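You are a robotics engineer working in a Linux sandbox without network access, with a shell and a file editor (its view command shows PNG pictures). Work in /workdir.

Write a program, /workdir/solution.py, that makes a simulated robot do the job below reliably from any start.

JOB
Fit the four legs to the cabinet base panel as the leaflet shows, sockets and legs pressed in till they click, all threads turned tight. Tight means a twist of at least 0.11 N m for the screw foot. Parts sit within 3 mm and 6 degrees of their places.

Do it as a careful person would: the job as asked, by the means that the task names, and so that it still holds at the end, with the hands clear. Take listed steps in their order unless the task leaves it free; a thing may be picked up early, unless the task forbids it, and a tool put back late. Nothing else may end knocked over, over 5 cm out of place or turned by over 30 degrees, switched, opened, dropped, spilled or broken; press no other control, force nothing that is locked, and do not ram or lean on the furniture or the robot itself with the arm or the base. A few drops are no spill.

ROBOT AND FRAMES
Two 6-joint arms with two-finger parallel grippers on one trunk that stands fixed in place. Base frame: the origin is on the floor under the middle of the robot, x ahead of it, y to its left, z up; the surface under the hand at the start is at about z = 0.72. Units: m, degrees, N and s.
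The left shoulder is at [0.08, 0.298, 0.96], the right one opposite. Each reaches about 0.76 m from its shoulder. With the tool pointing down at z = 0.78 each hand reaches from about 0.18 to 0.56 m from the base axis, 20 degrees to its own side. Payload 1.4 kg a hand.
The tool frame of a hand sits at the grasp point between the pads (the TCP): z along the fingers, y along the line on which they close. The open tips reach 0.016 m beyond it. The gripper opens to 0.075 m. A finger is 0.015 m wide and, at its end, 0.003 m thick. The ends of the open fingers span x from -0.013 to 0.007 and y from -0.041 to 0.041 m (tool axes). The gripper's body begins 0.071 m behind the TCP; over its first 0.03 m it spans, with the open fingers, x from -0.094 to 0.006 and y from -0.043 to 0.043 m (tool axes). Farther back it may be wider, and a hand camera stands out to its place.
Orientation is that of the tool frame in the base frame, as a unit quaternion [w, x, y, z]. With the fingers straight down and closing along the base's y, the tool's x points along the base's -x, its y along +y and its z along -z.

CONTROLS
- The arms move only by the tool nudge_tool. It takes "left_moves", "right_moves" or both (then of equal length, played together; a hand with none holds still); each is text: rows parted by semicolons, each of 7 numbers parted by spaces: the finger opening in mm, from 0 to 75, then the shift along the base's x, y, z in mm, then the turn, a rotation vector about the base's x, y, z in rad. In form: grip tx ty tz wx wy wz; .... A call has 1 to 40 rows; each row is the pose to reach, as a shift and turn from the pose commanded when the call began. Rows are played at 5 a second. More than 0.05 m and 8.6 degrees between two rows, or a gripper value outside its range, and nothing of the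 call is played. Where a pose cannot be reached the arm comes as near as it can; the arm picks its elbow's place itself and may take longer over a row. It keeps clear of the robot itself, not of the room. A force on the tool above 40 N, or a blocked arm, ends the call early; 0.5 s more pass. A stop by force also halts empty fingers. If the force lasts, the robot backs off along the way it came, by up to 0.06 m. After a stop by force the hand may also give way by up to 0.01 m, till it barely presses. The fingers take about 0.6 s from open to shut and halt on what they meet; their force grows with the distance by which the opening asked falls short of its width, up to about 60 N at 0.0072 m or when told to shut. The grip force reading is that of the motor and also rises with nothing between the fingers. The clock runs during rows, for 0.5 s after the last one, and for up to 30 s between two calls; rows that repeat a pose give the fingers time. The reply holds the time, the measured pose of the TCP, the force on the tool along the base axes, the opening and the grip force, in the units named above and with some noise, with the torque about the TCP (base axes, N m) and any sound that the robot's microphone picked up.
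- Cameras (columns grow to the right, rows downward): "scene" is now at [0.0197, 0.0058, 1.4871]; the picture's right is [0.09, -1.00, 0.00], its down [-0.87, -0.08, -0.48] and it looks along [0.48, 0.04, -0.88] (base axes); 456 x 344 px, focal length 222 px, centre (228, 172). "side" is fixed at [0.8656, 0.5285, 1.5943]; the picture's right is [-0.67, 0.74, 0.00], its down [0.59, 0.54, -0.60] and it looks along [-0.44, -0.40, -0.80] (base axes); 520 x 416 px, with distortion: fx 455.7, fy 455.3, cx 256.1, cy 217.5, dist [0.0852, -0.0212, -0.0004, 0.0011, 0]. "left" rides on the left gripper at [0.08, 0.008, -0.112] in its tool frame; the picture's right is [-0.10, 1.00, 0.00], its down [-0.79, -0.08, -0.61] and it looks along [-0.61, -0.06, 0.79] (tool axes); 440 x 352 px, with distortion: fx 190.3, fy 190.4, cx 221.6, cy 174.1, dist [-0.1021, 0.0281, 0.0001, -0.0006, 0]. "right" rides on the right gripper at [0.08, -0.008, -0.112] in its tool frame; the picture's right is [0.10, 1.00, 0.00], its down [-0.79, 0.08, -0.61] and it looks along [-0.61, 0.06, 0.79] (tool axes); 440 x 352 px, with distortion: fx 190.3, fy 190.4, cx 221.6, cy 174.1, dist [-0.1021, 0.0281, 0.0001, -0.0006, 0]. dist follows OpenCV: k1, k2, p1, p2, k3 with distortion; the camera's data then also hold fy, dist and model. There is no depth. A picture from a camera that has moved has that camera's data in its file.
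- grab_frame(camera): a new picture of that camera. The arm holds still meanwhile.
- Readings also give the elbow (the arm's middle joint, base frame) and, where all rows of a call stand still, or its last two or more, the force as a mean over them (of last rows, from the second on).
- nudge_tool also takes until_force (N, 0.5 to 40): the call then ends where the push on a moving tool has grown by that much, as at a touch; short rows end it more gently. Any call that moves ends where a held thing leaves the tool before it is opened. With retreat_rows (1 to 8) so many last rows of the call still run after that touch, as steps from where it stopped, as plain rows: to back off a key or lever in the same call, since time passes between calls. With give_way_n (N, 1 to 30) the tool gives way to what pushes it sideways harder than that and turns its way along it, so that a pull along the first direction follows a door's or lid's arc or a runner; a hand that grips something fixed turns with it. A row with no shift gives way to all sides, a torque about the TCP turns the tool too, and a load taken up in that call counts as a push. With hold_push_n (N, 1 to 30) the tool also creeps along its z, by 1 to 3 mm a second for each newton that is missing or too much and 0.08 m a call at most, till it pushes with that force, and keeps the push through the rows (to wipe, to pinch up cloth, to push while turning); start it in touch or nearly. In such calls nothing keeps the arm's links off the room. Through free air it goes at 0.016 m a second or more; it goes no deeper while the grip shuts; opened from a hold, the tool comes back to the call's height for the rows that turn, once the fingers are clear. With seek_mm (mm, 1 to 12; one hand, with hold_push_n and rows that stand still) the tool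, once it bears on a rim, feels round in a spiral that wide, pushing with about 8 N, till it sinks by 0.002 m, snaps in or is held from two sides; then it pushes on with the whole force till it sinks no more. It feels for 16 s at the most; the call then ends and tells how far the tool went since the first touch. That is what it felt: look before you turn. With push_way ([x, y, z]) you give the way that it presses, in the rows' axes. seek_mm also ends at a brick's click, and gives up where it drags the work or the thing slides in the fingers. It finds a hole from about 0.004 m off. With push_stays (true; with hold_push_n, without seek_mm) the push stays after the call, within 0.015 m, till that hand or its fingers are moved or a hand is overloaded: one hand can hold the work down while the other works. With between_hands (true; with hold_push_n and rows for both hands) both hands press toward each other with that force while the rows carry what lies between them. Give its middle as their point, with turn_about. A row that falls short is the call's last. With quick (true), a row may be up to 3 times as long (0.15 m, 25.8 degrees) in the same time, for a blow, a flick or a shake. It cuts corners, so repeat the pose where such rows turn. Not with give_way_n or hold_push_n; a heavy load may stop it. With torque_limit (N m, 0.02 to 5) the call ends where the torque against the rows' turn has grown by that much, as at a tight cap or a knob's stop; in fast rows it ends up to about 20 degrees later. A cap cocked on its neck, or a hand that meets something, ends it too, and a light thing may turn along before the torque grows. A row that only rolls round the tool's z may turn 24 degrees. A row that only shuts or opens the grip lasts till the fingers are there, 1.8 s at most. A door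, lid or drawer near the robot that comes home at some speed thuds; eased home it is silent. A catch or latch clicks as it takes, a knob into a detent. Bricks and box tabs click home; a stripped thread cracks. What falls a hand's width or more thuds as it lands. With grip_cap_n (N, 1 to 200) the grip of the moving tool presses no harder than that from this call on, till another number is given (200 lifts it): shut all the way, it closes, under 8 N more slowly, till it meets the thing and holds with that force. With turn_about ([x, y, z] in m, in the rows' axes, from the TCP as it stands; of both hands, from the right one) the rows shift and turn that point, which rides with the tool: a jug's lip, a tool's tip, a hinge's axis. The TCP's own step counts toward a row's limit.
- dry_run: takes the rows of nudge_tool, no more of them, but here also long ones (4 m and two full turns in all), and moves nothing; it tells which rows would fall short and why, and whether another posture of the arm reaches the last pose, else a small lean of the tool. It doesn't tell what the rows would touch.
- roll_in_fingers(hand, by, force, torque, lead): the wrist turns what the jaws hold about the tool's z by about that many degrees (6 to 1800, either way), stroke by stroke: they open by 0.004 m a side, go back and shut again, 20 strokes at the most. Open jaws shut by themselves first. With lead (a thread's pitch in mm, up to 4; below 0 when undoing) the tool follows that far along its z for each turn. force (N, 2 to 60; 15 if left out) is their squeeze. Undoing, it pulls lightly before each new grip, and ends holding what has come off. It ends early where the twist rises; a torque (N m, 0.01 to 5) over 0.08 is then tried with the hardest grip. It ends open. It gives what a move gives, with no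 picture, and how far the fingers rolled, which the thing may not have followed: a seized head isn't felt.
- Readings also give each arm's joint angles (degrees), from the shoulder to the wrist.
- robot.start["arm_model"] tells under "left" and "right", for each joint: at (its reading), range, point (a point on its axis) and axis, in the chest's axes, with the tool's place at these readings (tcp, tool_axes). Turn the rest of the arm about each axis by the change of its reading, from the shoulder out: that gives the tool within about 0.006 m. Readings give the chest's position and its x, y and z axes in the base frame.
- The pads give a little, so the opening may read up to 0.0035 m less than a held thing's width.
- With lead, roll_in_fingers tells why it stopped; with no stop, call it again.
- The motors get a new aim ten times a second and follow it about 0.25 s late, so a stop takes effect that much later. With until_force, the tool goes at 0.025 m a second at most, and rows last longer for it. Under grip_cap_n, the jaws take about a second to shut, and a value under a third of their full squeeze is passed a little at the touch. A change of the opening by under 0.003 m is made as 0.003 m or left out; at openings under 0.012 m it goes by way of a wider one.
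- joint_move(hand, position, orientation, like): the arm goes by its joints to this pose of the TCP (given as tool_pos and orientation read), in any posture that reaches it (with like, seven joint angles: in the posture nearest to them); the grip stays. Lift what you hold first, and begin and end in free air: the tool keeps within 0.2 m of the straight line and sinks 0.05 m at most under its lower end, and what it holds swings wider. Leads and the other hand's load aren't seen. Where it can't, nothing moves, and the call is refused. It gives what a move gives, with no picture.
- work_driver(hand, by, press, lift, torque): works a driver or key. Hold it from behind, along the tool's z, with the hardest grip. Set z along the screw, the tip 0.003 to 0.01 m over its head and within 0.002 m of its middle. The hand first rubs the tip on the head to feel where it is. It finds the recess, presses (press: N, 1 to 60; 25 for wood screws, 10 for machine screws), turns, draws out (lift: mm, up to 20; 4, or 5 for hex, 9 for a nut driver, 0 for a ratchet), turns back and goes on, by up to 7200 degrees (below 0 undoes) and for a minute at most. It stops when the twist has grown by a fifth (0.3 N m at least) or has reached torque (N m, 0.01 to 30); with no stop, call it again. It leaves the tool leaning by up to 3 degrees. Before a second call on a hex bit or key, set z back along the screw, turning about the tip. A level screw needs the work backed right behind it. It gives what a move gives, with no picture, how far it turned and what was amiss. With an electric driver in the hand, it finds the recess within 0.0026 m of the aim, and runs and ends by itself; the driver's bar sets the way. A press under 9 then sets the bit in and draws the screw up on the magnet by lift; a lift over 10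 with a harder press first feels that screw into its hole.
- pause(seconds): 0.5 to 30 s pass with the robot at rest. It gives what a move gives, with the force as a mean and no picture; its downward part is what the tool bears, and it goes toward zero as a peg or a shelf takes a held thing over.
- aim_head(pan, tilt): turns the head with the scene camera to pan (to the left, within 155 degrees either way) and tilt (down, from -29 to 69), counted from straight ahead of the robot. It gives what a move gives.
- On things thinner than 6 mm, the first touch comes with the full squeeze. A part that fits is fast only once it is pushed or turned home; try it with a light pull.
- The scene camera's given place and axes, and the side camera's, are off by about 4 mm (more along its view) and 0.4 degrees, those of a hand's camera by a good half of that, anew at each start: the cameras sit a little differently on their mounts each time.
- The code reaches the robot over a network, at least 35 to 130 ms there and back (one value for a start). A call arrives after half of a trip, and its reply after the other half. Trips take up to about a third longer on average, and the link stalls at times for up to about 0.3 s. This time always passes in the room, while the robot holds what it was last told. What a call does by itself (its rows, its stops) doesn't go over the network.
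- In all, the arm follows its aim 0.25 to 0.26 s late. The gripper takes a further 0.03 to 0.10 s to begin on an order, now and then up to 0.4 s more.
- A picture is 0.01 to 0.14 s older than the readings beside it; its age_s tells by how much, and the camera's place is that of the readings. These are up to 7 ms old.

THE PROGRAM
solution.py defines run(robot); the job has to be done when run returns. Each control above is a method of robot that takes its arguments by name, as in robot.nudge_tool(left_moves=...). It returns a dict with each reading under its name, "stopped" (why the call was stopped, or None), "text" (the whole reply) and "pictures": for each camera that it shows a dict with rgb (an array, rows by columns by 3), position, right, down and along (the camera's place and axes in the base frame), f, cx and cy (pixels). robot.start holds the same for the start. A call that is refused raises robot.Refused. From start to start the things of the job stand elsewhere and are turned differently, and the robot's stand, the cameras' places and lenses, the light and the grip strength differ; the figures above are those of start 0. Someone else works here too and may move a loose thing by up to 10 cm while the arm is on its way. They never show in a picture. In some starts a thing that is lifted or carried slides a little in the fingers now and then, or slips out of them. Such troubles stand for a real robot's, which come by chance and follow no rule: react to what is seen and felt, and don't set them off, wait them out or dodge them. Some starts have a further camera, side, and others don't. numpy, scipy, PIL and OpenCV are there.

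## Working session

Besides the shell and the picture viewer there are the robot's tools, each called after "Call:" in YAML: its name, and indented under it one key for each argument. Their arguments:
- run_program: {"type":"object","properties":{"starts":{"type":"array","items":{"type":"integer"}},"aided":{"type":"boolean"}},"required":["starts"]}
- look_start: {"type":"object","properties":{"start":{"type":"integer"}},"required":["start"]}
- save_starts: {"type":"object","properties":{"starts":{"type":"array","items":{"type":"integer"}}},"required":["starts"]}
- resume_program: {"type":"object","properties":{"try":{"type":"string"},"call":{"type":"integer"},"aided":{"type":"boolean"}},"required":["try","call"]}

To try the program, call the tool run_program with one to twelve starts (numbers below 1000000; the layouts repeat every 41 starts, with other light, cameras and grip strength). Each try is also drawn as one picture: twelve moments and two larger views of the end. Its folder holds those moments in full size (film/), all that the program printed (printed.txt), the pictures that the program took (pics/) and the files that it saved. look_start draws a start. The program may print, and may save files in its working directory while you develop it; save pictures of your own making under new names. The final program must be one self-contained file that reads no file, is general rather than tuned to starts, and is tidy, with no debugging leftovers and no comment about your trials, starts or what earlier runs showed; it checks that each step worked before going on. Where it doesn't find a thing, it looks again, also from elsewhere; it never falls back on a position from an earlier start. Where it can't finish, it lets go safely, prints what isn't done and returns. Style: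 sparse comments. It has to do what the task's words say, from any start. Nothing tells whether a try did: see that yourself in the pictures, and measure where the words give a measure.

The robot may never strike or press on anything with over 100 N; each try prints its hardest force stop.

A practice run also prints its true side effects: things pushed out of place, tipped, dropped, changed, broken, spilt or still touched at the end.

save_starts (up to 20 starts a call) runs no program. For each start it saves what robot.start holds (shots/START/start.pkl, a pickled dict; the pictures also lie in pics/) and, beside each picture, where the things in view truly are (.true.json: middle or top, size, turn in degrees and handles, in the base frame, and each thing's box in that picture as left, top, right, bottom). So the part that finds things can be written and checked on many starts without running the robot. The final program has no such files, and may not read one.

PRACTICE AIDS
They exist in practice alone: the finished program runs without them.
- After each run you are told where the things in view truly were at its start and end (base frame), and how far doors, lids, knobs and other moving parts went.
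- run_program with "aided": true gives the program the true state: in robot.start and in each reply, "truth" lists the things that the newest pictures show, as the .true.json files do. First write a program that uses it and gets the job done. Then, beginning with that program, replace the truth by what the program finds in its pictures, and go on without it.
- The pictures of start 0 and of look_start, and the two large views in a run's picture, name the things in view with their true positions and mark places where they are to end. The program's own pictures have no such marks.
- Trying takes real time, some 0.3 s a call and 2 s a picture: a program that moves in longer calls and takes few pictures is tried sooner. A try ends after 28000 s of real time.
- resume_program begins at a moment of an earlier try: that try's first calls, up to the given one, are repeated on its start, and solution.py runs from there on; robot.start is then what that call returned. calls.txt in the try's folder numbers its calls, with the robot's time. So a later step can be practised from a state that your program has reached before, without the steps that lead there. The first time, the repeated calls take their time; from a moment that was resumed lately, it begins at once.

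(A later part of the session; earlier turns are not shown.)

Call:
run_program:
  starts: [208,215,210,212,217,218,225,227]
  aided: true

```text
start 208: the program ran to its end; ended at 1989 s after 1341 calls; force stops 0; side effects: none; picture: runs/029_start208/film.png
truly, at the start (base frame, m): cabinet base panel middle [0.489, -0.052, 0.729], turned -89.0 degrees; leg socket middle [0.34, 0.268, 0.738], turned -86.0 degrees; leg socket middle [0.491, 0.245, 0.756], turned -5.0 degrees; leg socket middle [0.512, -0.242, 0.752], turned 152.0 degrees; leg socket middle [0.435, -0.157, 0.757], turned -12.0 degrees; cabinet leg middle [0.427, 0.428, 0.767], turned -5.0 degrees; cabinet leg middle [0.507, 0.421, 0.767], turned -5.0 degrees; cabinet leg middle [0.508, -0.485, 0.767], turned -179.0 degrees; cabinet leg middle [0.281, -0.477, 0.736], turned 79.0 degrees; screw foot middle [0.419, 0.34, 0.744], turned -5.0 degrees; screw foot middle [0.564, 0.315, 0.737], turned -102.0 degrees; screw foot middle [0.507, -0.397, 0.744], turned -179.0 degrees; screw foot middle [0.427, -0.398, 0.744], turned -179.0 degrees; pine parts board middle [0.459, 0.337, 0.733], turned -5.0 degrees; brown parts board middle [0.467, -0.398, 0.733], turned -180.0 degrees
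truly, at the end (base frame, m): cabinet base panel middle [0.488, -0.052, 0.729], turned -90.0 degrees; leg socket middle [0.55, 0.078, 0.747], turned 91.0 degrees; leg socket middle [0.426, 0.078, 0.747], turned 90.0 degrees; leg socket middle [0.55, -0.182, 0.747], turned 89.0 degrees; leg socket middle [0.426, -0.182, 0.747], turned -90.0 degrees; cabinet leg middle [0.426, 0.078, 0.786], turned 119.0 degrees; cabinet leg middle [0.55, 0.078, 0.786], turned 30.0 degrees; cabinet leg middle [0.55, -0.182, 0.786], turned -130.0 degrees; cabinet leg middle [0.426, -0.182, 0.786], turned 138.0 degrees; screw foot middle [0.426, 0.078, 0.825], turned 110.0 degrees; screw foot middle [0.55, 0.078, 0.825], turned -157.0 degrees; screw foot middle [0.55, -0.182, 0.825], turned -99.0 degrees; screw foot middle [0.426, -0.182, 0.825], turned -140.0 degrees; blue plug middle [0.33, 0.738, 0.738], turned 180.0 degrees
All sockets and legs have clicked and all feet are tight.

start 215: the program ran to its end; ended at 2304 s after 1413 calls; force stops 0; side effects: none; picture: runs/029_start215/film.png
truly, at the start (base frame, m): cabinet base panel middle [0.54, -0.05, 0.729], turned -90.0 degrees; leg socket middle [0.41, 0.154, 0.738], turned -91.0 degrees; leg socket middle [0.601, 0.15, 0.746], turned 85.0 degrees; leg socket middle [0.537, -0.308, 0.756], turned -178.0 degrees; leg socket middle [0.458, -0.202, 0.757], turned 140.0 degrees; cabinet leg middle [0.283, 0.276, 0.736], turned 90.0 degrees; cabinet leg middle [0.555, 0.383, 0.767], turned 0.0 degrees; cabinet leg middle [0.542, -0.484, 0.767], turned -178.0 degrees; cabinet leg middle [0.462, -0.486, 0.767], turned -178.0 degrees; screw foot middle [0.475, 0.295, 0.744], turned 0.0 degrees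; screw foot middle [0.625, 0.294, 0.737], turned -100.0 degrees; screw foot middle [0.539, -0.396, 0.744], turned -178.0 degrees; screw foot middle [0.459, -0.398, 0.744], turned -178.0 degrees; pine parts board middle [0.515, 0.295, 0.733], turned 0.0 degrees; brown parts board middle [0.499, -0.397, 0.733], turned -178.0 degrees
truly, at the end (base frame, m): cabinet base panel middle [0.524, -0.142, 0.729], turned -85.0 degrees; leg socket middle [0.575, -0.007, 0.747], turned 95.0 degrees; leg socket middle [0.452, -0.018, 0.747], turned 94.0 degrees; leg socket middle [0.596, -0.267, 0.747], turned -85.0 degrees; leg socket middle [0.473, -0.277, 0.747], turned -86.0 degrees; cabinet leg middle [0.575, -0.007, 0.786], turned 133.0 degrees; cabinet leg middle [0.452, -0.018, 0.786], turned -82.0 degrees; cabinet leg middle [0.596, -0.267, 0.786], turned -126.0 degrees; cabinet leg middle [0.473, -0.277, 0.786], turned 177.0 degrees; screw foot middle [0.452, -0.018, 0.825], turned 35.0 degrees; screw foot middle [0.575, -0.007, 0.825], turned 84.0 degrees; screw foot middle [0.596, -0.267, 0.825], turned 173.0 degrees; screw foot middle [0.473, -0.277, 0.825], turned 164.0 degrees
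Setback: the left hand stopped on its way (None)
Setback: the foot slipped out of the fingers
Setback: the panel is not where it was
All sockets and legs have clicked and all feet are tight.

start 210: the program ran to its end; ended at 2132 s after 1233 calls; force stops 0; side effects: none; picture: runs/029_start210/film.png
truly, at the start (base frame, m): cabinet base panel middle [0.49, -0.05, 0.729], turned -90.0 degrees; leg socket middle [0.329, 0.221, 0.739], turned -134.0 degrees; leg socket middle [0.505, 0.207, 0.756], turned 0.0 degrees; leg socket middle [0.534, -0.253, 0.753], turned -15.0 degrees; leg socket middle [0.438, -0.178, 0.757], turned -100.0 degrees; cabinet leg middle [0.337, 0.376, 0.736], turned 91.0 degrees; cabinet leg middle [0.505, 0.383, 0.767], turned 0.0 degrees; cabinet leg middle [0.505, -0.483, 0.767], turned 180.0 degrees; cabinet leg middle [0.425, -0.483, 0.767], turned 180.0 degrees; screw foot middle [0.425, 0.295, 0.744], turned 0.0 degrees; screw foot middle [0.505, 0.295, 0.744], turned 0.0 degrees; screw foot middle [0.566, -0.381, 0.737], turned 16.0 degrees; screw foot middle [0.425, -0.395, 0.744], turned 180.0 degrees; brown parts board middle [0.465, -0.395, 0.733], turned 180.0 degrees; pine parts board middle [0.465, 0.295, 0.733], turned 0.0 degrees
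truly, at the end (base frame, m): cabinet base panel middle [0.49, -0.049, 0.729], turned -90.0 degrees; leg socket middle [0.428, 0.081, 0.747], turned -90.0 degrees; leg socket middle [0.552, 0.081, 0.747], turned -90.0 degrees; leg socket middle [0.552, -0.179, 0.747], turned -90.0 degrees; leg socket middle [0.428, -0.179, 0.747], turned -90.0 degrees; cabinet leg middle [0.552, 0.081, 0.786], turned 168.0 degrees; cabinet leg middle [0.428, 0.081, 0.786], turned -40.0 degrees; cabinet leg middle [0.552, -0.179, 0.786], turned -180.0 degrees; cabinet leg middle [0.428, -0.179, 0.786], turned 90.0 degrees; screw foot middle [0.428, 0.081, 0.825], turned -80.0 degrees; screw foot middle [0.552, 0.081, 0.825], turned 10.0 degrees; screw foot middle [0.613, -0.249, 0.737], turned 144.0 degrees; screw foot middle [0.428, -0.179, 0.825], turned 40.0 degrees; blue plug middle [0.33, 0.738, 0.738], turned 180.0 degrees; brown parts board middle [0.465, -0.395, 0.733], turned 180.0 degrees
Setback: the foot is not in its leg
Setback: no foot can be brought to its place
Setback: no foot can be brought to its place
Setback: no foot can be brought to its place
Setback: no foot can be brought to its place
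Setback: no foot can be brought to its place
Setback: no foot can be brought to its place
Setback: no foot can be brought to its place
Setback: no foot can be brought to its place
Setback: no foot can be brought to its place
Setback: no foot can be brought to its place
Setback: no foot can be brought to its place
Setback: no foot can be brought to its place
Setback: no foot can be brought to its place
Not fitted: 1 foot(s).

start 212: the program ran to its end; ended at 1873 s after 1136 calls; force stops 0; side effects: none; picture: runs/029_start212/film.png
truly, at the start (base frame, m): cabinet base panel middle [0.491, -0.043, 0.729], turned -90.0 degrees; leg socket middle [0.341, 0.213, 0.739], turned -179.0 degrees; leg socket middle [0.505, 0.207, 0.756], turned 0.0 degrees; leg socket middle [0.493, -0.302, 0.756], turned 179.0 degrees; leg socket middle [0.347, -0.156, 0.738], turned 154.0 degrees; cabinet leg middle [0.425, 0.383, 0.767], turned 0.0 degrees; cabinet leg middle [0.505, 0.383, 0.767], turned 0.0 degrees; cabinet leg middle [0.489, -0.478, 0.767], turned 179.0 degrees; cabinet leg middle [0.488, -0.591, 0.736], turned 162.0 degrees; screw foot middle [0.425, 0.295, 0.744], turned 0.0 degrees; screw foot middle [0.571, 0.298, 0.737], turned 14.0 degrees; screw foot middle [0.375, -0.546, 0.737], turned -154.0 degrees; screw foot middle [0.411, -0.389, 0.744], turned 179.0 degrees; pine parts board middle [0.465, 0.295, 0.733], turned 0.0 degrees; brown parts board middle [0.451, -0.389, 0.733], turned 179.0 degrees; cabinet leaflet middle [0.721, -0.034, 0.853], turned -92.0 degrees
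truly, at the end (base frame, m): cabinet base panel middle [0.493, -0.044, 0.729], turned -90.0 degrees; leg socket middle [0.554, 0.086, 0.747], turned 91.0 degrees; leg socket middle [0.43, 0.086, 0.747], turned 90.0 degrees; leg socket middle [0.555, -0.174, 0.747], turned 90.0 degrees; leg socket middle [0.431, -0.174, 0.747], turned 90.0 degrees; cabinet leg middle [0.43, 0.086, 0.786], turned 143.0 degrees; cabinet leg middle [0.554, 0.086, 0.786], turned 20.0 degrees; cabinet leg middle [0.431, -0.174, 0.786], turned -130.0 degrees; cabinet leg middle [0.555, -0.174, 0.786], turned 122.0 degrees; screw foot middle [0.43, 0.086, 0.825], turned -59.0 degrees; screw foot middle [0.554, 0.086, 0.825], turned -79.0 degrees; screw foot middle [0.555, -0.174, 0.825], turned 60.0 degrees; screw foot middle [0.431, -0.174, 0.825], turned -159.0 degrees; blue plug middle [0.33, 0.738, 0.738], turned 180.0 degrees; brown parts board middle [0.451, -0.389, 0.733], turned 179.0 degrees
Setback: the socket slipped out of the fingers
All sockets and legs have clicked and all feet are tight.

start 217: the program ran to its end; ended at 2397 s after 1510 calls; force stops 0; side effects: none; picture: runs/029_start217/film.png
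truly, at the start (base frame, m): cabinet base panel middle [0.547, -0.1, 0.729], turned -88.0 degrees; leg socket middle [0.409, 0.153, 0.743], turned -50.0 degrees; leg socket middle [0.555, 0.157, 0.756], turned 0.0 degrees; leg socket middle [0.555, -0.357, 0.756], turned -180.0 degrees; leg socket middle [0.391, -0.309, 0.739], turned 161.0 degrees; cabinet leg middle [0.475, 0.333, 0.767], turned 0.0 degrees; cabinet leg middle [0.46, 0.419, 0.736], turned 25.0 degrees; cabinet leg middle [0.555, -0.533, 0.767], turned -180.0 degrees; cabinet leg middle [0.475, -0.533, 0.767], turned -180.0 degrees; screw foot middle [0.475, 0.245, 0.744], turned 0.0 degrees; screw foot middle [0.555, 0.245, 0.744], turned 0.0 degrees; screw foot middle [0.638, -0.427, 0.737], turned -155.0 degrees; screw foot middle [0.475, -0.445, 0.744], turned 180.0 degrees; blue plug middle [0.38, 0.688, 0.738], turned 180.0 degrees; green plug middle [0.42, 0.688, 0.738], turned -180.0 degrees; green plug middle [0.51, 0.688, 0.738], turned 180.0 degrees
truly, at the end (base frame, m): cabinet base panel middle [0.549, -0.101, 0.729], turned -89.0 degrees; leg socket middle [0.485, 0.028, 0.747], turned -89.0 degrees; leg socket middle [0.609, 0.03, 0.747], turned -89.0 degrees; leg socket middle [0.489, -0.232, 0.747], turned -89.0 degrees; leg socket middle [0.613, -0.23, 0.747], turned -89.0 degrees; cabinet leg middle [0.485, 0.028, 0.786], turned -49.0 degrees; cabinet leg middle [0.609, 0.03, 0.786], turned 144.0 degrees; cabinet leg middle [0.613, -0.23, 0.786], turned -129.0 degrees; cabinet leg middle [0.489, -0.232, 0.786], turned -140.0 degrees; screw foot middle [0.485, 0.028, 0.825], turned -49.0 degrees; screw foot middle [0.609, 0.03, 0.825], turned -99.0 degrees; screw foot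 middle [0.613, -0.23, 0.825], turned -163.0 degrees; screw foot middle [0.489, -0.232, 0.825], turned 60.0 degrees; blue plug middle [0.23, 0.688, 0.738], turned -180.0 degrees; blue plug middle [0.38, 0.688, 0.738], turned 180.0 degrees; blue lead middle [0.305, 0.793, 0.735]
Setback: the foot is not in its leg
All sockets and legs have clicked and all feet are tight.

start 218: the program ran to its end; ended at 11167 s after 6278 calls; force stops 0; side effects: none; picture: runs/029_start218/film.png
truly, at the start (base frame, m): cabinet base panel middle [0.49, 0.0, 0.729], turned -90.0 degrees; leg socket middle [0.329, 0.213, 0.739], turned 160.0 degrees; leg socket middle [0.505, 0.257, 0.756], turned 0.0 degrees; leg socket middle [0.505, -0.257, 0.756], turned -180.0 degrees; leg socket middle [0.391, -0.194, 0.752], turned -10.0 degrees; cabinet leg middle [0.425, 0.433, 0.767], turned 0.0 degrees; cabinet leg middle [0.505, 0.433, 0.767], turned 0.0 degrees; cabinet leg middle [0.505, -0.433, 0.767], turned -180.0 degrees; cabinet leg middle [0.425, -0.433, 0.767], turned -180.0 degrees; screw foot middle [0.425, 0.345, 0.744], turned 0.0 degrees; screw foot middle [0.505, 0.345, 0.744], turned 0.0 degrees; screw foot middle [0.505, -0.345, 0.744], turned -180.0 degrees; screw foot middle [0.425, -0.345, 0.744], turned -180.0 degrees; brown parts board middle [0.465, -0.345, 0.733], turned -180.0 degrees; pine parts board middle [0.465, 0.345, 0.733], turned 0.0 degrees
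truly, at the end (base frame, m): cabinet base panel middle [0.491, 0.0, 0.729], turned -90.0 degrees; leg socket middle [0.429, 0.13, 0.747], turned 90.0 degrees; leg socket middle [0.553, 0.13, 0.747], turned -90.0 degrees; leg socket middle [0.553, -0.13, 0.747], turned -90.0 degrees; leg socket middle [0.429, -0.13, 0.747], turned -90.0 degrees; cabinet leg middle [0.429, 0.13, 0.786], turned 87.0 degrees; cabinet leg middle [0.553, 0.13, 0.786], turned 170.0 degrees; cabinet leg middle [0.553, -0.13, 0.786], turned 10.0 degrees; cabinet leg middle [0.429, -0.13, 0.786], turned 90.0 degrees; screw foot middle [0.429, 0.13, 0.825], turned -60.0 degrees; screw foot middle [0.62, 0.035, 0.749], turned -134.0 degrees; screw foot middle [0.553, -0.13, 0.825], turned 50.0 degrees; screw foot middle [0.429, -0.13, 0.825], turned -110.0 degrees; blue plug middle [0.18, 0.788, 0.738], turned -180.0 degrees
Setback: the foot is not in its leg
Setback: the left hand stopped on its way (None)
Setback: the left hand stopped on its way (None)
Setback: no foot can be brought to its place
Setback: no foot can be brought to its place
Setback: no foot is to be seen
Setback: no foot can be brought to its place
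Setback: no foot can be brought to its place
Setback: the right hand stopped on its way (None)
Setback: the right hand stopped on its way (None)
Setback: the right hand stopped on its way (None)
Setback: the left hand stopped on its way (None)
Setback: the foot is not where it was seen
Setback: no foot can be brought to its place
Not fitted: 1 foot(s).

start 225: the program ran to its end; ended at 1838 s after 1147 calls; force stops 0; side effects: none; picture: runs/029_start225/film.png
truly, at the start (base frame, m): cabinet base panel middle [0.473, -0.145, 0.729], turned 86.0 degrees; leg socket middle [0.348, 0.154, 0.739], turned 165.0 degrees; leg socket middle [0.505, 0.107, 0.756], turned 0.0 degrees; leg socket middle [0.531, -0.405, 0.756], turned -173.0 degrees; leg socket middle [0.424, -0.305, 0.757], turned 74.0 degrees; cabinet leg middle [0.425, 0.283, 0.767], turned 0.0 degrees; cabinet leg middle [0.593, 0.358, 0.736], turned -171.0 degrees; cabinet leg middle [0.552, -0.58, 0.767], turned -173.0 degrees; cabinet leg middle [0.473, -0.59, 0.767], turned -173.0 degrees; screw foot middle [0.425, 0.195, 0.744], turned 0.0 degrees; screw foot middle [0.571, 0.238, 0.737], turned -128.0 degrees; screw foot middle [0.542, -0.493, 0.744], turned -173.0 degrees; screw foot middle [0.462, -0.502, 0.744], turned -173.0 degrees; blue plug middle [0.33, 0.638, 0.738], turned 180.0 degrees; green plug middle [0.37, 0.638, 0.738], turned -180.0 degrees; lighting board middle [0.485, 0.665, 0.767], turned 180.0 degrees
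truly, at the end (base frame, m): cabinet base panel middle [0.474, -0.143, 0.729], turned 86.0 degrees; leg socket middle [0.545, -0.018, 0.747], turned 86.0 degrees; leg socket middle [0.421, -0.009, 0.747], turned -94.0 degrees; leg socket middle [0.527, -0.277, 0.747], turned 86.0 degrees; leg socket middle [0.403, -0.268, 0.747], turned 86.0 degrees; cabinet leg middle [0.421, -0.009, 0.786], turned -145.0 degrees; cabinet leg middle [0.545, -0.018, 0.786], turned -160.0 degrees; cabinet leg middle [0.527, -0.277, 0.786], turned 145.0 degrees; cabinet leg middle [0.403, -0.268, 0.786], turned 86.0 degrees; screw foot middle [0.421, -0.009, 0.825], turned -84.0 degrees; screw foot middle [0.545, -0.018, 0.825], turned -173.0 degrees; screw foot middle [0.527, -0.277, 0.825], turned 56.0 degrees; screw foot middle [0.403, -0.268, 0.825], turned 86.0 degrees; blue lead middle [0.255, 0.743, 0.735]
All sockets and legs have clicked and all feet are tight.

start 227: the program ran to its end; ended at 1927 s after 1239 calls; force stops 0; side effects: none; picture: runs/029_start227/film.png
truly, at the start (base frame, m): cabinet base panel middle [0.482, -0.155, 0.729], turned -89.0 degrees; leg socket middle [0.338, 0.074, 0.739], turned 80.0 degrees; leg socket middle [0.505, 0.107, 0.756], turned 0.0 degrees; leg socket middle [0.493, -0.411, 0.756], turned -178.0 degrees; leg socket middle [0.425, -0.296, 0.757], turned 91.0 degrees; cabinet leg middle [0.425, 0.283, 0.767], turned 0.0 degrees; cabinet leg middle [0.609, 0.324, 0.736], turned -25.0 degrees; cabinet leg middle [0.499, -0.587, 0.767], turned -178.0 degrees; cabinet leg middle [0.419, -0.59, 0.767], turned -178.0 degrees; screw foot middle [0.425, 0.195, 0.744], turned 0.0 degrees; screw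 foot middle [0.505, 0.195, 0.744], turned 0.0 degrees; screw foot middle [0.562, -0.48, 0.737], turned -32.0 degrees; screw foot middle [0.416, -0.502, 0.744], turned -178.0 degrees; pine parts board middle [0.465, 0.195, 0.733], turned 0.0 degrees; brown parts board middle [0.456, -0.5, 0.733], turned -178.0 degrees
truly, at the end (base frame, m): cabinet base panel middle [0.481, -0.156, 0.729], turned -89.0 degrees; leg socket middle [0.54, -0.025, 0.747], turned -89.0 degrees; leg socket middle [0.416, -0.027, 0.747], turned -89.0 degrees; leg socket middle [0.545, -0.285, 0.747], turned -89.0 degrees; leg socket middle [0.421, -0.287, 0.747], turned 91.0 degrees; cabinet leg middle [0.416, -0.027, 0.786], turned 151.0 degrees; cabinet leg middle [0.54, -0.025, 0.786], turned 123.0 degrees; cabinet leg middle [0.545, -0.285, 0.786], turned 151.0 degrees; cabinet leg middle [0.421, -0.287, 0.786], turned 91.0 degrees; screw foot middle [0.416, -0.027, 0.825], turned -9.0 degrees; screw foot middle [0.54, -0.025, 0.825], turned 11.0 degrees; screw foot middle [0.545, -0.285, 0.825], turned -98.0 degrees; screw foot middle [0.421, -0.287, 0.825], turned -129.0 degrees; blue lead middle [0.255, 0.743, 0.735]; brown parts board middle [0.456, -0.5, 0.733], turned -178.0 degrees
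All sockets and legs have clicked and all feet are tight.
```

```bash
cd /workdir && for r in 210 217 218; do echo == $r; grep -n "not in its leg" runs/029_start$r/dev.txt | head -1; n=$(grep -n "not in its leg" runs/029_start$r/dev.txt | head -1 | cut -d: -f1); sed -n "$((n-22)),$((n+6))p" runs/029_start$r/dev.txt | cut -c1-220; done
```

```text
== 210
167:742 1104s SETBACK Setback('the foot is not in its leg')
650 973s   ! {'torque_limit': 0.1} stopped in row 3 (left hand): the torque grew by the amount asked; the commanded pose is now the measured one None [1.9, -1.1, 1.4]
651 974s   twist 1081 by 0.0 True M [ 0.06 -0.02  0.07] F [ 0.3 -1.6  0.4] w 45.6 panel [490.7 -52.6  89.8] [([0.553, 0.081, 0.825], 10.0, 0)] []
654 976s   thread left -37 0.65
656 978s -- state 656 real 1280
656 978s PLAN right foot[0.576, -0.416, 0.74]/54 -> None foot[0.275, -0.05, 0.739]/55 cost 1.36 pitch 75 tool tilts [21, 20] cpu 8.4
662 998s   confirm True 0.78/62 [-0.2  0.2 -0.5 -0.2 -0.7 -0.3] TRUE[ 1.7 -1.4 -2. ] tilt 55 est 53.7
673 1009s   confirm True 0.73/68 [-0.8  1.1 -1.4  0.2  0.6  0.4] TRUE[ 2.6 -2.5 -0.7] tilt 55 est 54.4
680 1017s   in hand True 0.57/59 [-0.1 -0.1 -0.1  0.1  0.   0. ] w 45.6 2:0.79/58 TRUE[ 2.4 -2.5 -1.7] tilt 56 est 54.8
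683 1023s   in hand True 0.62/60 [-0.1  0.  -0.1  0.2  0.   0. ] w 46.0 0:0.81/164 TRUE[-0.2  3.6 -0.7] tilt 56 est 55.1
689 1031s   push 2  [0.3 0.7 4.6] -> [-0.5  0.4  0.2  0.1  0.2  0.1] F [-2.2 -2.5  7.3]
699 1044s inspect [0.275, -0.05, 0.743] foot[0.269, -0.046, 0.737]/54 0.82 TRUE[-1.5  0.8  0.3] tilt 56 est 54.4
699 1044s -- state 699 real 1355
699 1044s PLAN right foot[0.269, -0.046, 0.737]/54 -> 0 foot[0.552, -0.183, 0.835]/0 cost 0.81 pitch 35 tool tilts [20, 35] cpu 3.0
702 1053s   confirm True 0.71/78 [-0.6 -0.  -0.1 -0.6 -0.1  0. ] TRUE[-0.9  1.   0.1] tilt 56 est 55.0
707 1058s   confirm True 0.51/78 [-0.   0.5  0.3 -0.1  0.1 -0.5] TRUE[-0.7  0.6 -0.1] tilt 56 est 55.1
717 1068s   in hand True 0.71/61 [-0.8 -0.   4.9 -0.1 -3.2 -0.2] w 45.6 0:0.85/120 1:0.95/25 TRUE[-0.2  0.3  6.7] tilt 56 est 52.1
720 1075s   in hand True 0.52/61 [ 0.1 -0.1  0.1  0.  -0.   0. ] w 45.6 0:0.86/121 2:0.87/104 TRUE[-5.3  3.5  3.6] tilt 4 est 0.2
723 1077s   in hand True 0.58/61 [ 0.1 -0.1  0.1  0.1  0.   0.1] w 45.6 0:0.85/119 2:0.84/109 TRUE[-4.8  3.3  3.4] tilt 4 est 0.3
732 1088s   push 4  [ 0.2 -0.8 14.6] -> [ 0.3 -1.7  6.8 -0.3 -0.4 -0. ] F [1.5 0.2 5. ]
734 1091s   push 9  [ 0.3 -1.7  6.8] -> [ 1.2 -2.6  5.9 -0.8 -0.7 -0. ] F [-0.6  0.9 10. ]
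738 1096s -- state 738 real 1417
738 1096s STROKE right [ 25. 230. 155.]
742 1104s SETBACK Setback('the foot is not in its leg')
744 1108s -- state 744 real 1426
747 1114s overview 0:0.85/500 1:0.99/166 2:0.91/166 missing ['foot']
754 1128s inspect [0.594, -0.252, 0.742] foot[0.611, -0.253, 0.739]/180 0.81 TRUE[-0.1  0.  -1.2] tilt 180 est 180.0
754 1128s -- state 754 real 1443
754 1128s PLAN left foot[0.426, 0.292, 0.744]/0 -> 3 foot[0.429, 0.078, 0.834]/0 cost 0.31 pitch 0 tool tilts [0, 0] cpu 12.4
759 1152s   confirm True 0.89/74 [ 0.3  0.3 -0.3  0.  -0.  -0.3] TRUE[-0.9 -0.6  0.3] tilt 0 est 0.0
== 217
159:670 992s SETBACK Setback('the foot is not in its leg')
577 867s PLAN right leg[0.472, -0.531, 0.768]/0 -> 1 leg[0.488, -0.231, 0.786]/0 cost 0.01 pitch 0 tool tilts [0, 0] cpu 0.6
585 881s   confirm True 0.91/79 [-0.3 -0.4  0.1  0.   0.   0. ] TRUE[ 0.3 -0.8  0. ] tilt 0 est 0.0
590 887s   confirm True 0.89/77 [-0.2 -0.4 -0.3  0.  -0.  -0. ] TRUE[ 0.4 -0.5  0.3] tilt 0 est 0.0
596 893s   in hand True 0.85/69 [ 0.7  0.2  0.5 -0.2 -0.1  0. ] w 30.9 2:0.98/60 TRUE[-0.8 -0.3  1.6] tilt 1 est 0.3
599 897s   in hand True 0.85/70 [-0.  -0.1  0.  -0.1 -0.1  0. ] w 30.9 0:0.90/194 TRUE[-0.7 -0.6  1.7] tilt 0 est 0.1
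602 900s   in hand True 0.83/70 [-0.  -0.1  0.  -0.1 -0.   0. ] w 30.9 0:0.90/190 2:0.81/17 TRUE[-0.9  0.2  1.4] tilt 1 est 0.4
610 911s   push 4  [-0.3  0.3 25.4] -> [ 1.  -0.6  0.7  0.1 -0.1  0. ] F [-0.2  0.5  0.3]
612 914s   lean 12 [ 0.2 -0.3 -2.9  0.1  0.3 -0.1] F [ 1.8 -0.1 15.1] M [-0.16  0.07  0.01]
613 915s   ! {} None snap [3.8, -2.1, 18.9]
614 916s   lean 18 [-0.6 -1.  -5.   0.1  0.3 -0.2] F [ 3.5 -0.9 20.3] M [-0.31  0.36  0.12]
616 919s   lean 0 [ 1.3 -0.7 -1.   0.3 -0.1 -0.3] F [-3.   0.2 -2.1] M [0.13 0.11 0.  ]
618 922s   push 1  [ 1.3 -0.7 -1. ] -> [ 1.3 -0.2 -1.4  0.3 -0.1 -0.3] F [-1.2 -0.5  0.4]
622 927s -- state 622 real 1245
622 927s PLAN left foot[0.554, 0.246, 0.745]/0 -> 2 foot[0.607, 0.031, 0.835]/0 cost 2.45 pitch 40 tool tilts [40, 40] cpu 3.3
627 940s   confirm True 0.90/63 [ 0.3  0.3 -0.5 -0.  -0.  -0.1] TRUE[ 0.2 -0.6  0.5] tilt 0 est 0.0
638 952s   confirm True 0.74/57 [-0.2  0.4 -0.3 -0.  -0.  -0.1] TRUE[ 0.5 -1.1  0.8] tilt 0 est 0.0
650 964s   in hand True 0.52/61 [ 1.   0.   0.7 -0.  -0.1 -0. ] w 46.0 0:0.82/148 1:0.96/87 2:0.75/80 TRUE[ 0.3 -1.5  2.2] tilt 1 est 1.0
653 969s   in hand True 0.62/61 [ 0.   0.1  0.  -0.  -0.   0. ] w 46.0 0:0.84/228 2:0.90/82 TRUE[-0.  -0.8  1.7] tilt 0 est 0.2
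657 974s   in hand True 0.61/50 [ 3.7 -0.   3.5  0.  14.   0.2] w 46.0 0:0.86/228 2:0.88/79 TRUE[ 4.4 -3.1  6.3] tilt 1 est 14.5
663 983s   push 4  [-0.  -0.3 14.8] -> [ 4.3 -2.6  2.2 -1.  -1.5  0.2] F [-1.9  0.3  4.1]
667 988s -- state 667 real 1320
667 988s STROKE left [ 45. 320.  75.]
670 992s SETBACK Setback('the foot is not in its leg')
672 996s -- state 672 real 1326
675 1002s overview 0:0.82/491 1:0.98/166 2:0.93/166 missing ['foot']
681 1013s inspect [0.509, -0.016, 0.757] foot[0.511, -0.011, 0.756]/55 0.64 TRUE[ 0.4 -1.4 -0.2] tilt 55 est 54.6
681 1013s -- state 681 real 1342
681 1013s PLAN right foot[0.66, -0.456, 0.739]/0 -> 0 foot[0.612, -0.23, 0.835]/0 cost 1.41 pitch 35 tool tilts [35, 35] cpu 12.3
684 1033s   confirm True 0.79/78 [-0.   1.1 -0.9  0.   0.  -0.1] TRUE[ 1.3 -2.1 -0.2] tilt 0 est 0.0
== 218
151:642 1004s SETBACK Setback('the foot is not in its leg')
546 852s   twist 749 by 149.8 False M [ 0.21 -0.19  0.  ] F [-6.2 -2.4  0.4] w 45.6 panel [489.8   3.2  90.2] [([0.553, -0.129, 0.828], 21.0, 0)] [array([-0.4,  1.2,  0. ])]
552 862s   look 0:0.82/341 1:0.89/88 2:0.53/11
556 873s   twist 899 by 149.5 False M [ 0.08 -0.05  0.05] F [-4.3 -3.1  0.5] w 45.6 panel [489.8   3.5  90.2] [([0.553, -0.13, 0.827], -129.0, 0)] [array([-0.7,  1. ,  0. ])]
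562 883s   look 0:0.82/350 1:0.86/89 2:0.49/10
573 902s   twist 1048 by 149.7 False M [0.12 0.   0.05] F [-5.  -3.5  0.3] w 45.6 panel [489.7   3.5  90.2] [([0.553, -0.13, 0.826], 81.0, 0)] [array([-0.6,  1.3,  0. ])]
579 912s   look 0:0.81/347 1:0.86/88 2:0.54/11
584 923s   ! {'torque_limit': 0.2} stopped in row 11 (right hand): the torque grew by the amount asked; the commanded pose is now the measured on None [-2.9, -1.0, -0.4]
585 924s   twist 1080 by 32.2 True M [ 0.09  0.01 -0.03] F [-3.1 -0.7 -0.8] w 46.0 panel [489.9   3.5  90.2] [([0.553, -0.129, 0.825], 50.0, 0)] [array([-0.6,  1.4,  0. ])]
586 925s   ! {'torque_limit': 0.1} stopped in row 3 (right hand): the torque grew by the amount asked; the commanded pose is now the measured one None [-3.9, -1.1, -1.4]
587 926s   twist 1081 by 0.4 True M [0.12 0.   0.02] F [-3.4 -0.9 -0.5] w 46.0 panel [489.9   3.5  90.2] [([0.553, -0.129, 0.825], 50.0, 0)] []
590 928s   thread left -77 0.67
592 931s -- state 592 real 1217
592 931s PLAN left foot[0.503, 0.347, 0.744]/0 -> 2 foot[0.552, 0.134, 0.834]/0 cost 1.00 pitch -15 tool tilts [15, 15] cpu 3.1
598 945s   confirm True 0.86/75 [-0.  -0.5 -0.3  0.  -0.  -0.4] TRUE[0.9 2.6 0.5] tilt 0 est 0.0
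607 955s   confirm True 0.77/71 [-0.2  1.2  0.2  0.   0.  -0.1] TRUE[1.  1.4 0.3] tilt 0 est 0.0
614 962s   in hand True 0.87/53 [-0.5  0.2  1.7  0.1 -6.4 -0.3] w 46.0 1:0.82/94 TRUE[ 2.6 -0.1  2.4] tilt 0 est 6.1
620 973s   in hand True 0.63/53 [ 0.1  0.1  0.1 -0.3 -0.   0.7] w 46.0 0:0.97/133 1:0.95/130 TRUE[2.4 2.3 2.4] tilt 6 est 0.1
623 976s   in hand True 0.66/53 [-0.2 -0.1 -0.1 -0.2  0.   0.4] w 46.0 0:0.97/128 1:0.96/119 TRUE[2.5 2.9 2. ] tilt 6 est 0.1
631 986s   push 4  [ 0.3 -0.6 14.2] -> [ 0.7  1.8  6.8  0.9 -0.9  0.1] F [ 1.1 -1.5  6. ]
633 988s   push 9  [0.7 1.8 6.8] -> [ 1.2  1.8  5.8  1.4 -1.3  0.1] F [ 0.4 -3.9 10.4]
637 994s -- state 637 real 1284
637 994s STROKE left [ 30. 280. 140.]
642 1004s SETBACK Setback('the foot is not in its leg')
644 1008s -- state 644 real 1295
648 1014s overview 0:0.85/506 1:0.98/166 2:0.94/166 missing ['foot']
654 1024s inspect [0.362, 0.13, 0.743] None None
662 1040s inspect [0.366, -0.144, 0.743] None None
670 1054s inspect [0.598, -0.205, 0.743] None None
673 1060s overview 0:0.85/506 1:0.98/166 2:0.94/166 missing ['foot']
```

```bash
cd /workdir && for r in 208 215 210 212 217 218 225 227; do echo == $r; grep -A8 "FORCED" runs/029_start$r/dev.txt | grep -E "FORCED|inspect|SETBACK|!" | cut -c1-170; done
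```

```text
== 208
110 228s FORCED push socket[0.334, 0.271, 0.738]/26 0.11257635719623094
138 271s inspect [0.298, 0.271, 0.738] socket[0.3, 0.269, 0.739]/26 0.80 TRUE[ 1.9  1.1 -0.7] tilt 26 est 25.7
138 271s FORCED push leg[0.279, -0.473, 0.738]/90 0.11140899502517293
165 330s inspect [0.253, -0.448, 0.738] leg[0.241, -0.463, 0.737]/90 0.76 TRUE[-3.4  0.8 -0.7] tilt 90 est 90.0
== 215
72 164s FORCED push socket[0.411, 0.154, 0.739]/26 0.45375896409004396
98 210s inspect [0.377, 0.168, 0.739] socket[0.376, 0.157, 0.739]/26 0.86 TRUE[-0.4  0.2 -0.5] tilt 26 est 25.5
98 210s FORCED push foot[0.625, 0.294, 0.737]/56 1.3486796366009037
126 262s inspect [0.651, 0.32, 0.737] foot[0.647, 0.312, 0.739]/58 0.75 TRUE[ 1.8  0.  -1.3] tilt 55 est 57.9
== 210
62 140s FORCED push socket[0.332, 0.217, 0.74]/0 0.1063929108945949
83 178s inspect [0.298, 0.231, 0.74] socket[0.297, 0.243, 0.739]/25 0.88 TRUE[-0.2  1.6 -0.3] tilt 26 est 25.1
83 178s FORCED push foot[0.565, -0.385, 0.737]/55 1.737122915649551
108 229s inspect [0.591, -0.411, 0.737] foot[0.576, -0.416, 0.74]/54 0.72 TRUE[ 1.4 -0.4 -2.7] tilt 55 est 54.5
== 212
67 148s FORCED push socket[0.341, 0.214, 0.739]/0 0.10257288557306787
88 190s inspect [0.307, 0.229, 0.739] socket[0.321, 0.241, 0.738]/26 0.96 TRUE[ 0.  -0.4 -0.4] tilt 26 est 25.7
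88 190s FORCED push foot[0.374, -0.543, 0.739]/56 0.4444364836514745
111 238s inspect [0.348, -0.568, 0.739] foot[0.366, -0.571, 0.737]/54 0.78 TRUE[-0.5 -2.1 -0.2] tilt 56 est 54.2
== 217
56 127s FORCED push socket[0.388, -0.307, 0.74]/0 0.08494082500883732
78 169s inspect [0.351, -0.307, 0.74] socket[0.36, -0.326, 0.739]/25 0.89 TRUE[-1.7  0.9 -0.5] tilt 26 est 25.4
78 169s FORCED push foot[0.634, -0.425, 0.737]/0 1.2900266526335251
104 217s inspect [0.648, -0.459, 0.737] foot[0.66, -0.456, 0.739]/0 0.87 TRUE[-0.5 -1.3 -1. ] tilt 0 est 0.0
== 218
41 78s FORCED push socket[0.326, 0.215, 0.739]/0 0.1093064278249562
68 128s inspect [0.292, 0.229, 0.739] socket[0.281, 0.233, 0.739]/0 0.84 TRUE[-0.9 -0.  -0.5] tilt 0 est 0.0
1995 3428s FORCED push foot[0.611, 0.02, 0.759]/116 inf
== 225
54 126s FORCED push socket[0.347, 0.159, 0.74]/0 0.08875786656653689
80 170s inspect [0.313, 0.173, 0.74] socket[0.302, 0.175, 0.74]/0 0.80 TRUE[-0.7  0.5  0. ] tilt 0 est 0.0
80 170s FORCED push foot[0.569, 0.243, 0.739]/55 1.1638014277149216
106 222s inspect [0.603, 0.257, 0.739] foot[0.599, 0.254, 0.737]/53 0.68 TRUE[1.2 0.3 0.8] tilt 56 est 53.0
== 227
59 133s FORCED push socket[0.34, 0.07, 0.74]/0 0.07478961804285877
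81 173s inspect [0.314, 0.096, 0.74] socket[0.302, 0.094, 0.74]/26 0.79 TRUE[-1.7  0.1 -0.8] tilt 26 est 25.8
81 173s FORCED push foot[0.561, -0.483, 0.736]/48 2.2014985709879844
108 233s inspect [0.587, -0.509, 0.736] foot[0.587, -0.511, 0.739]/56 0.78 TRUE[ 1.5 -0.  -1.2] tilt 56 est 55.5
```

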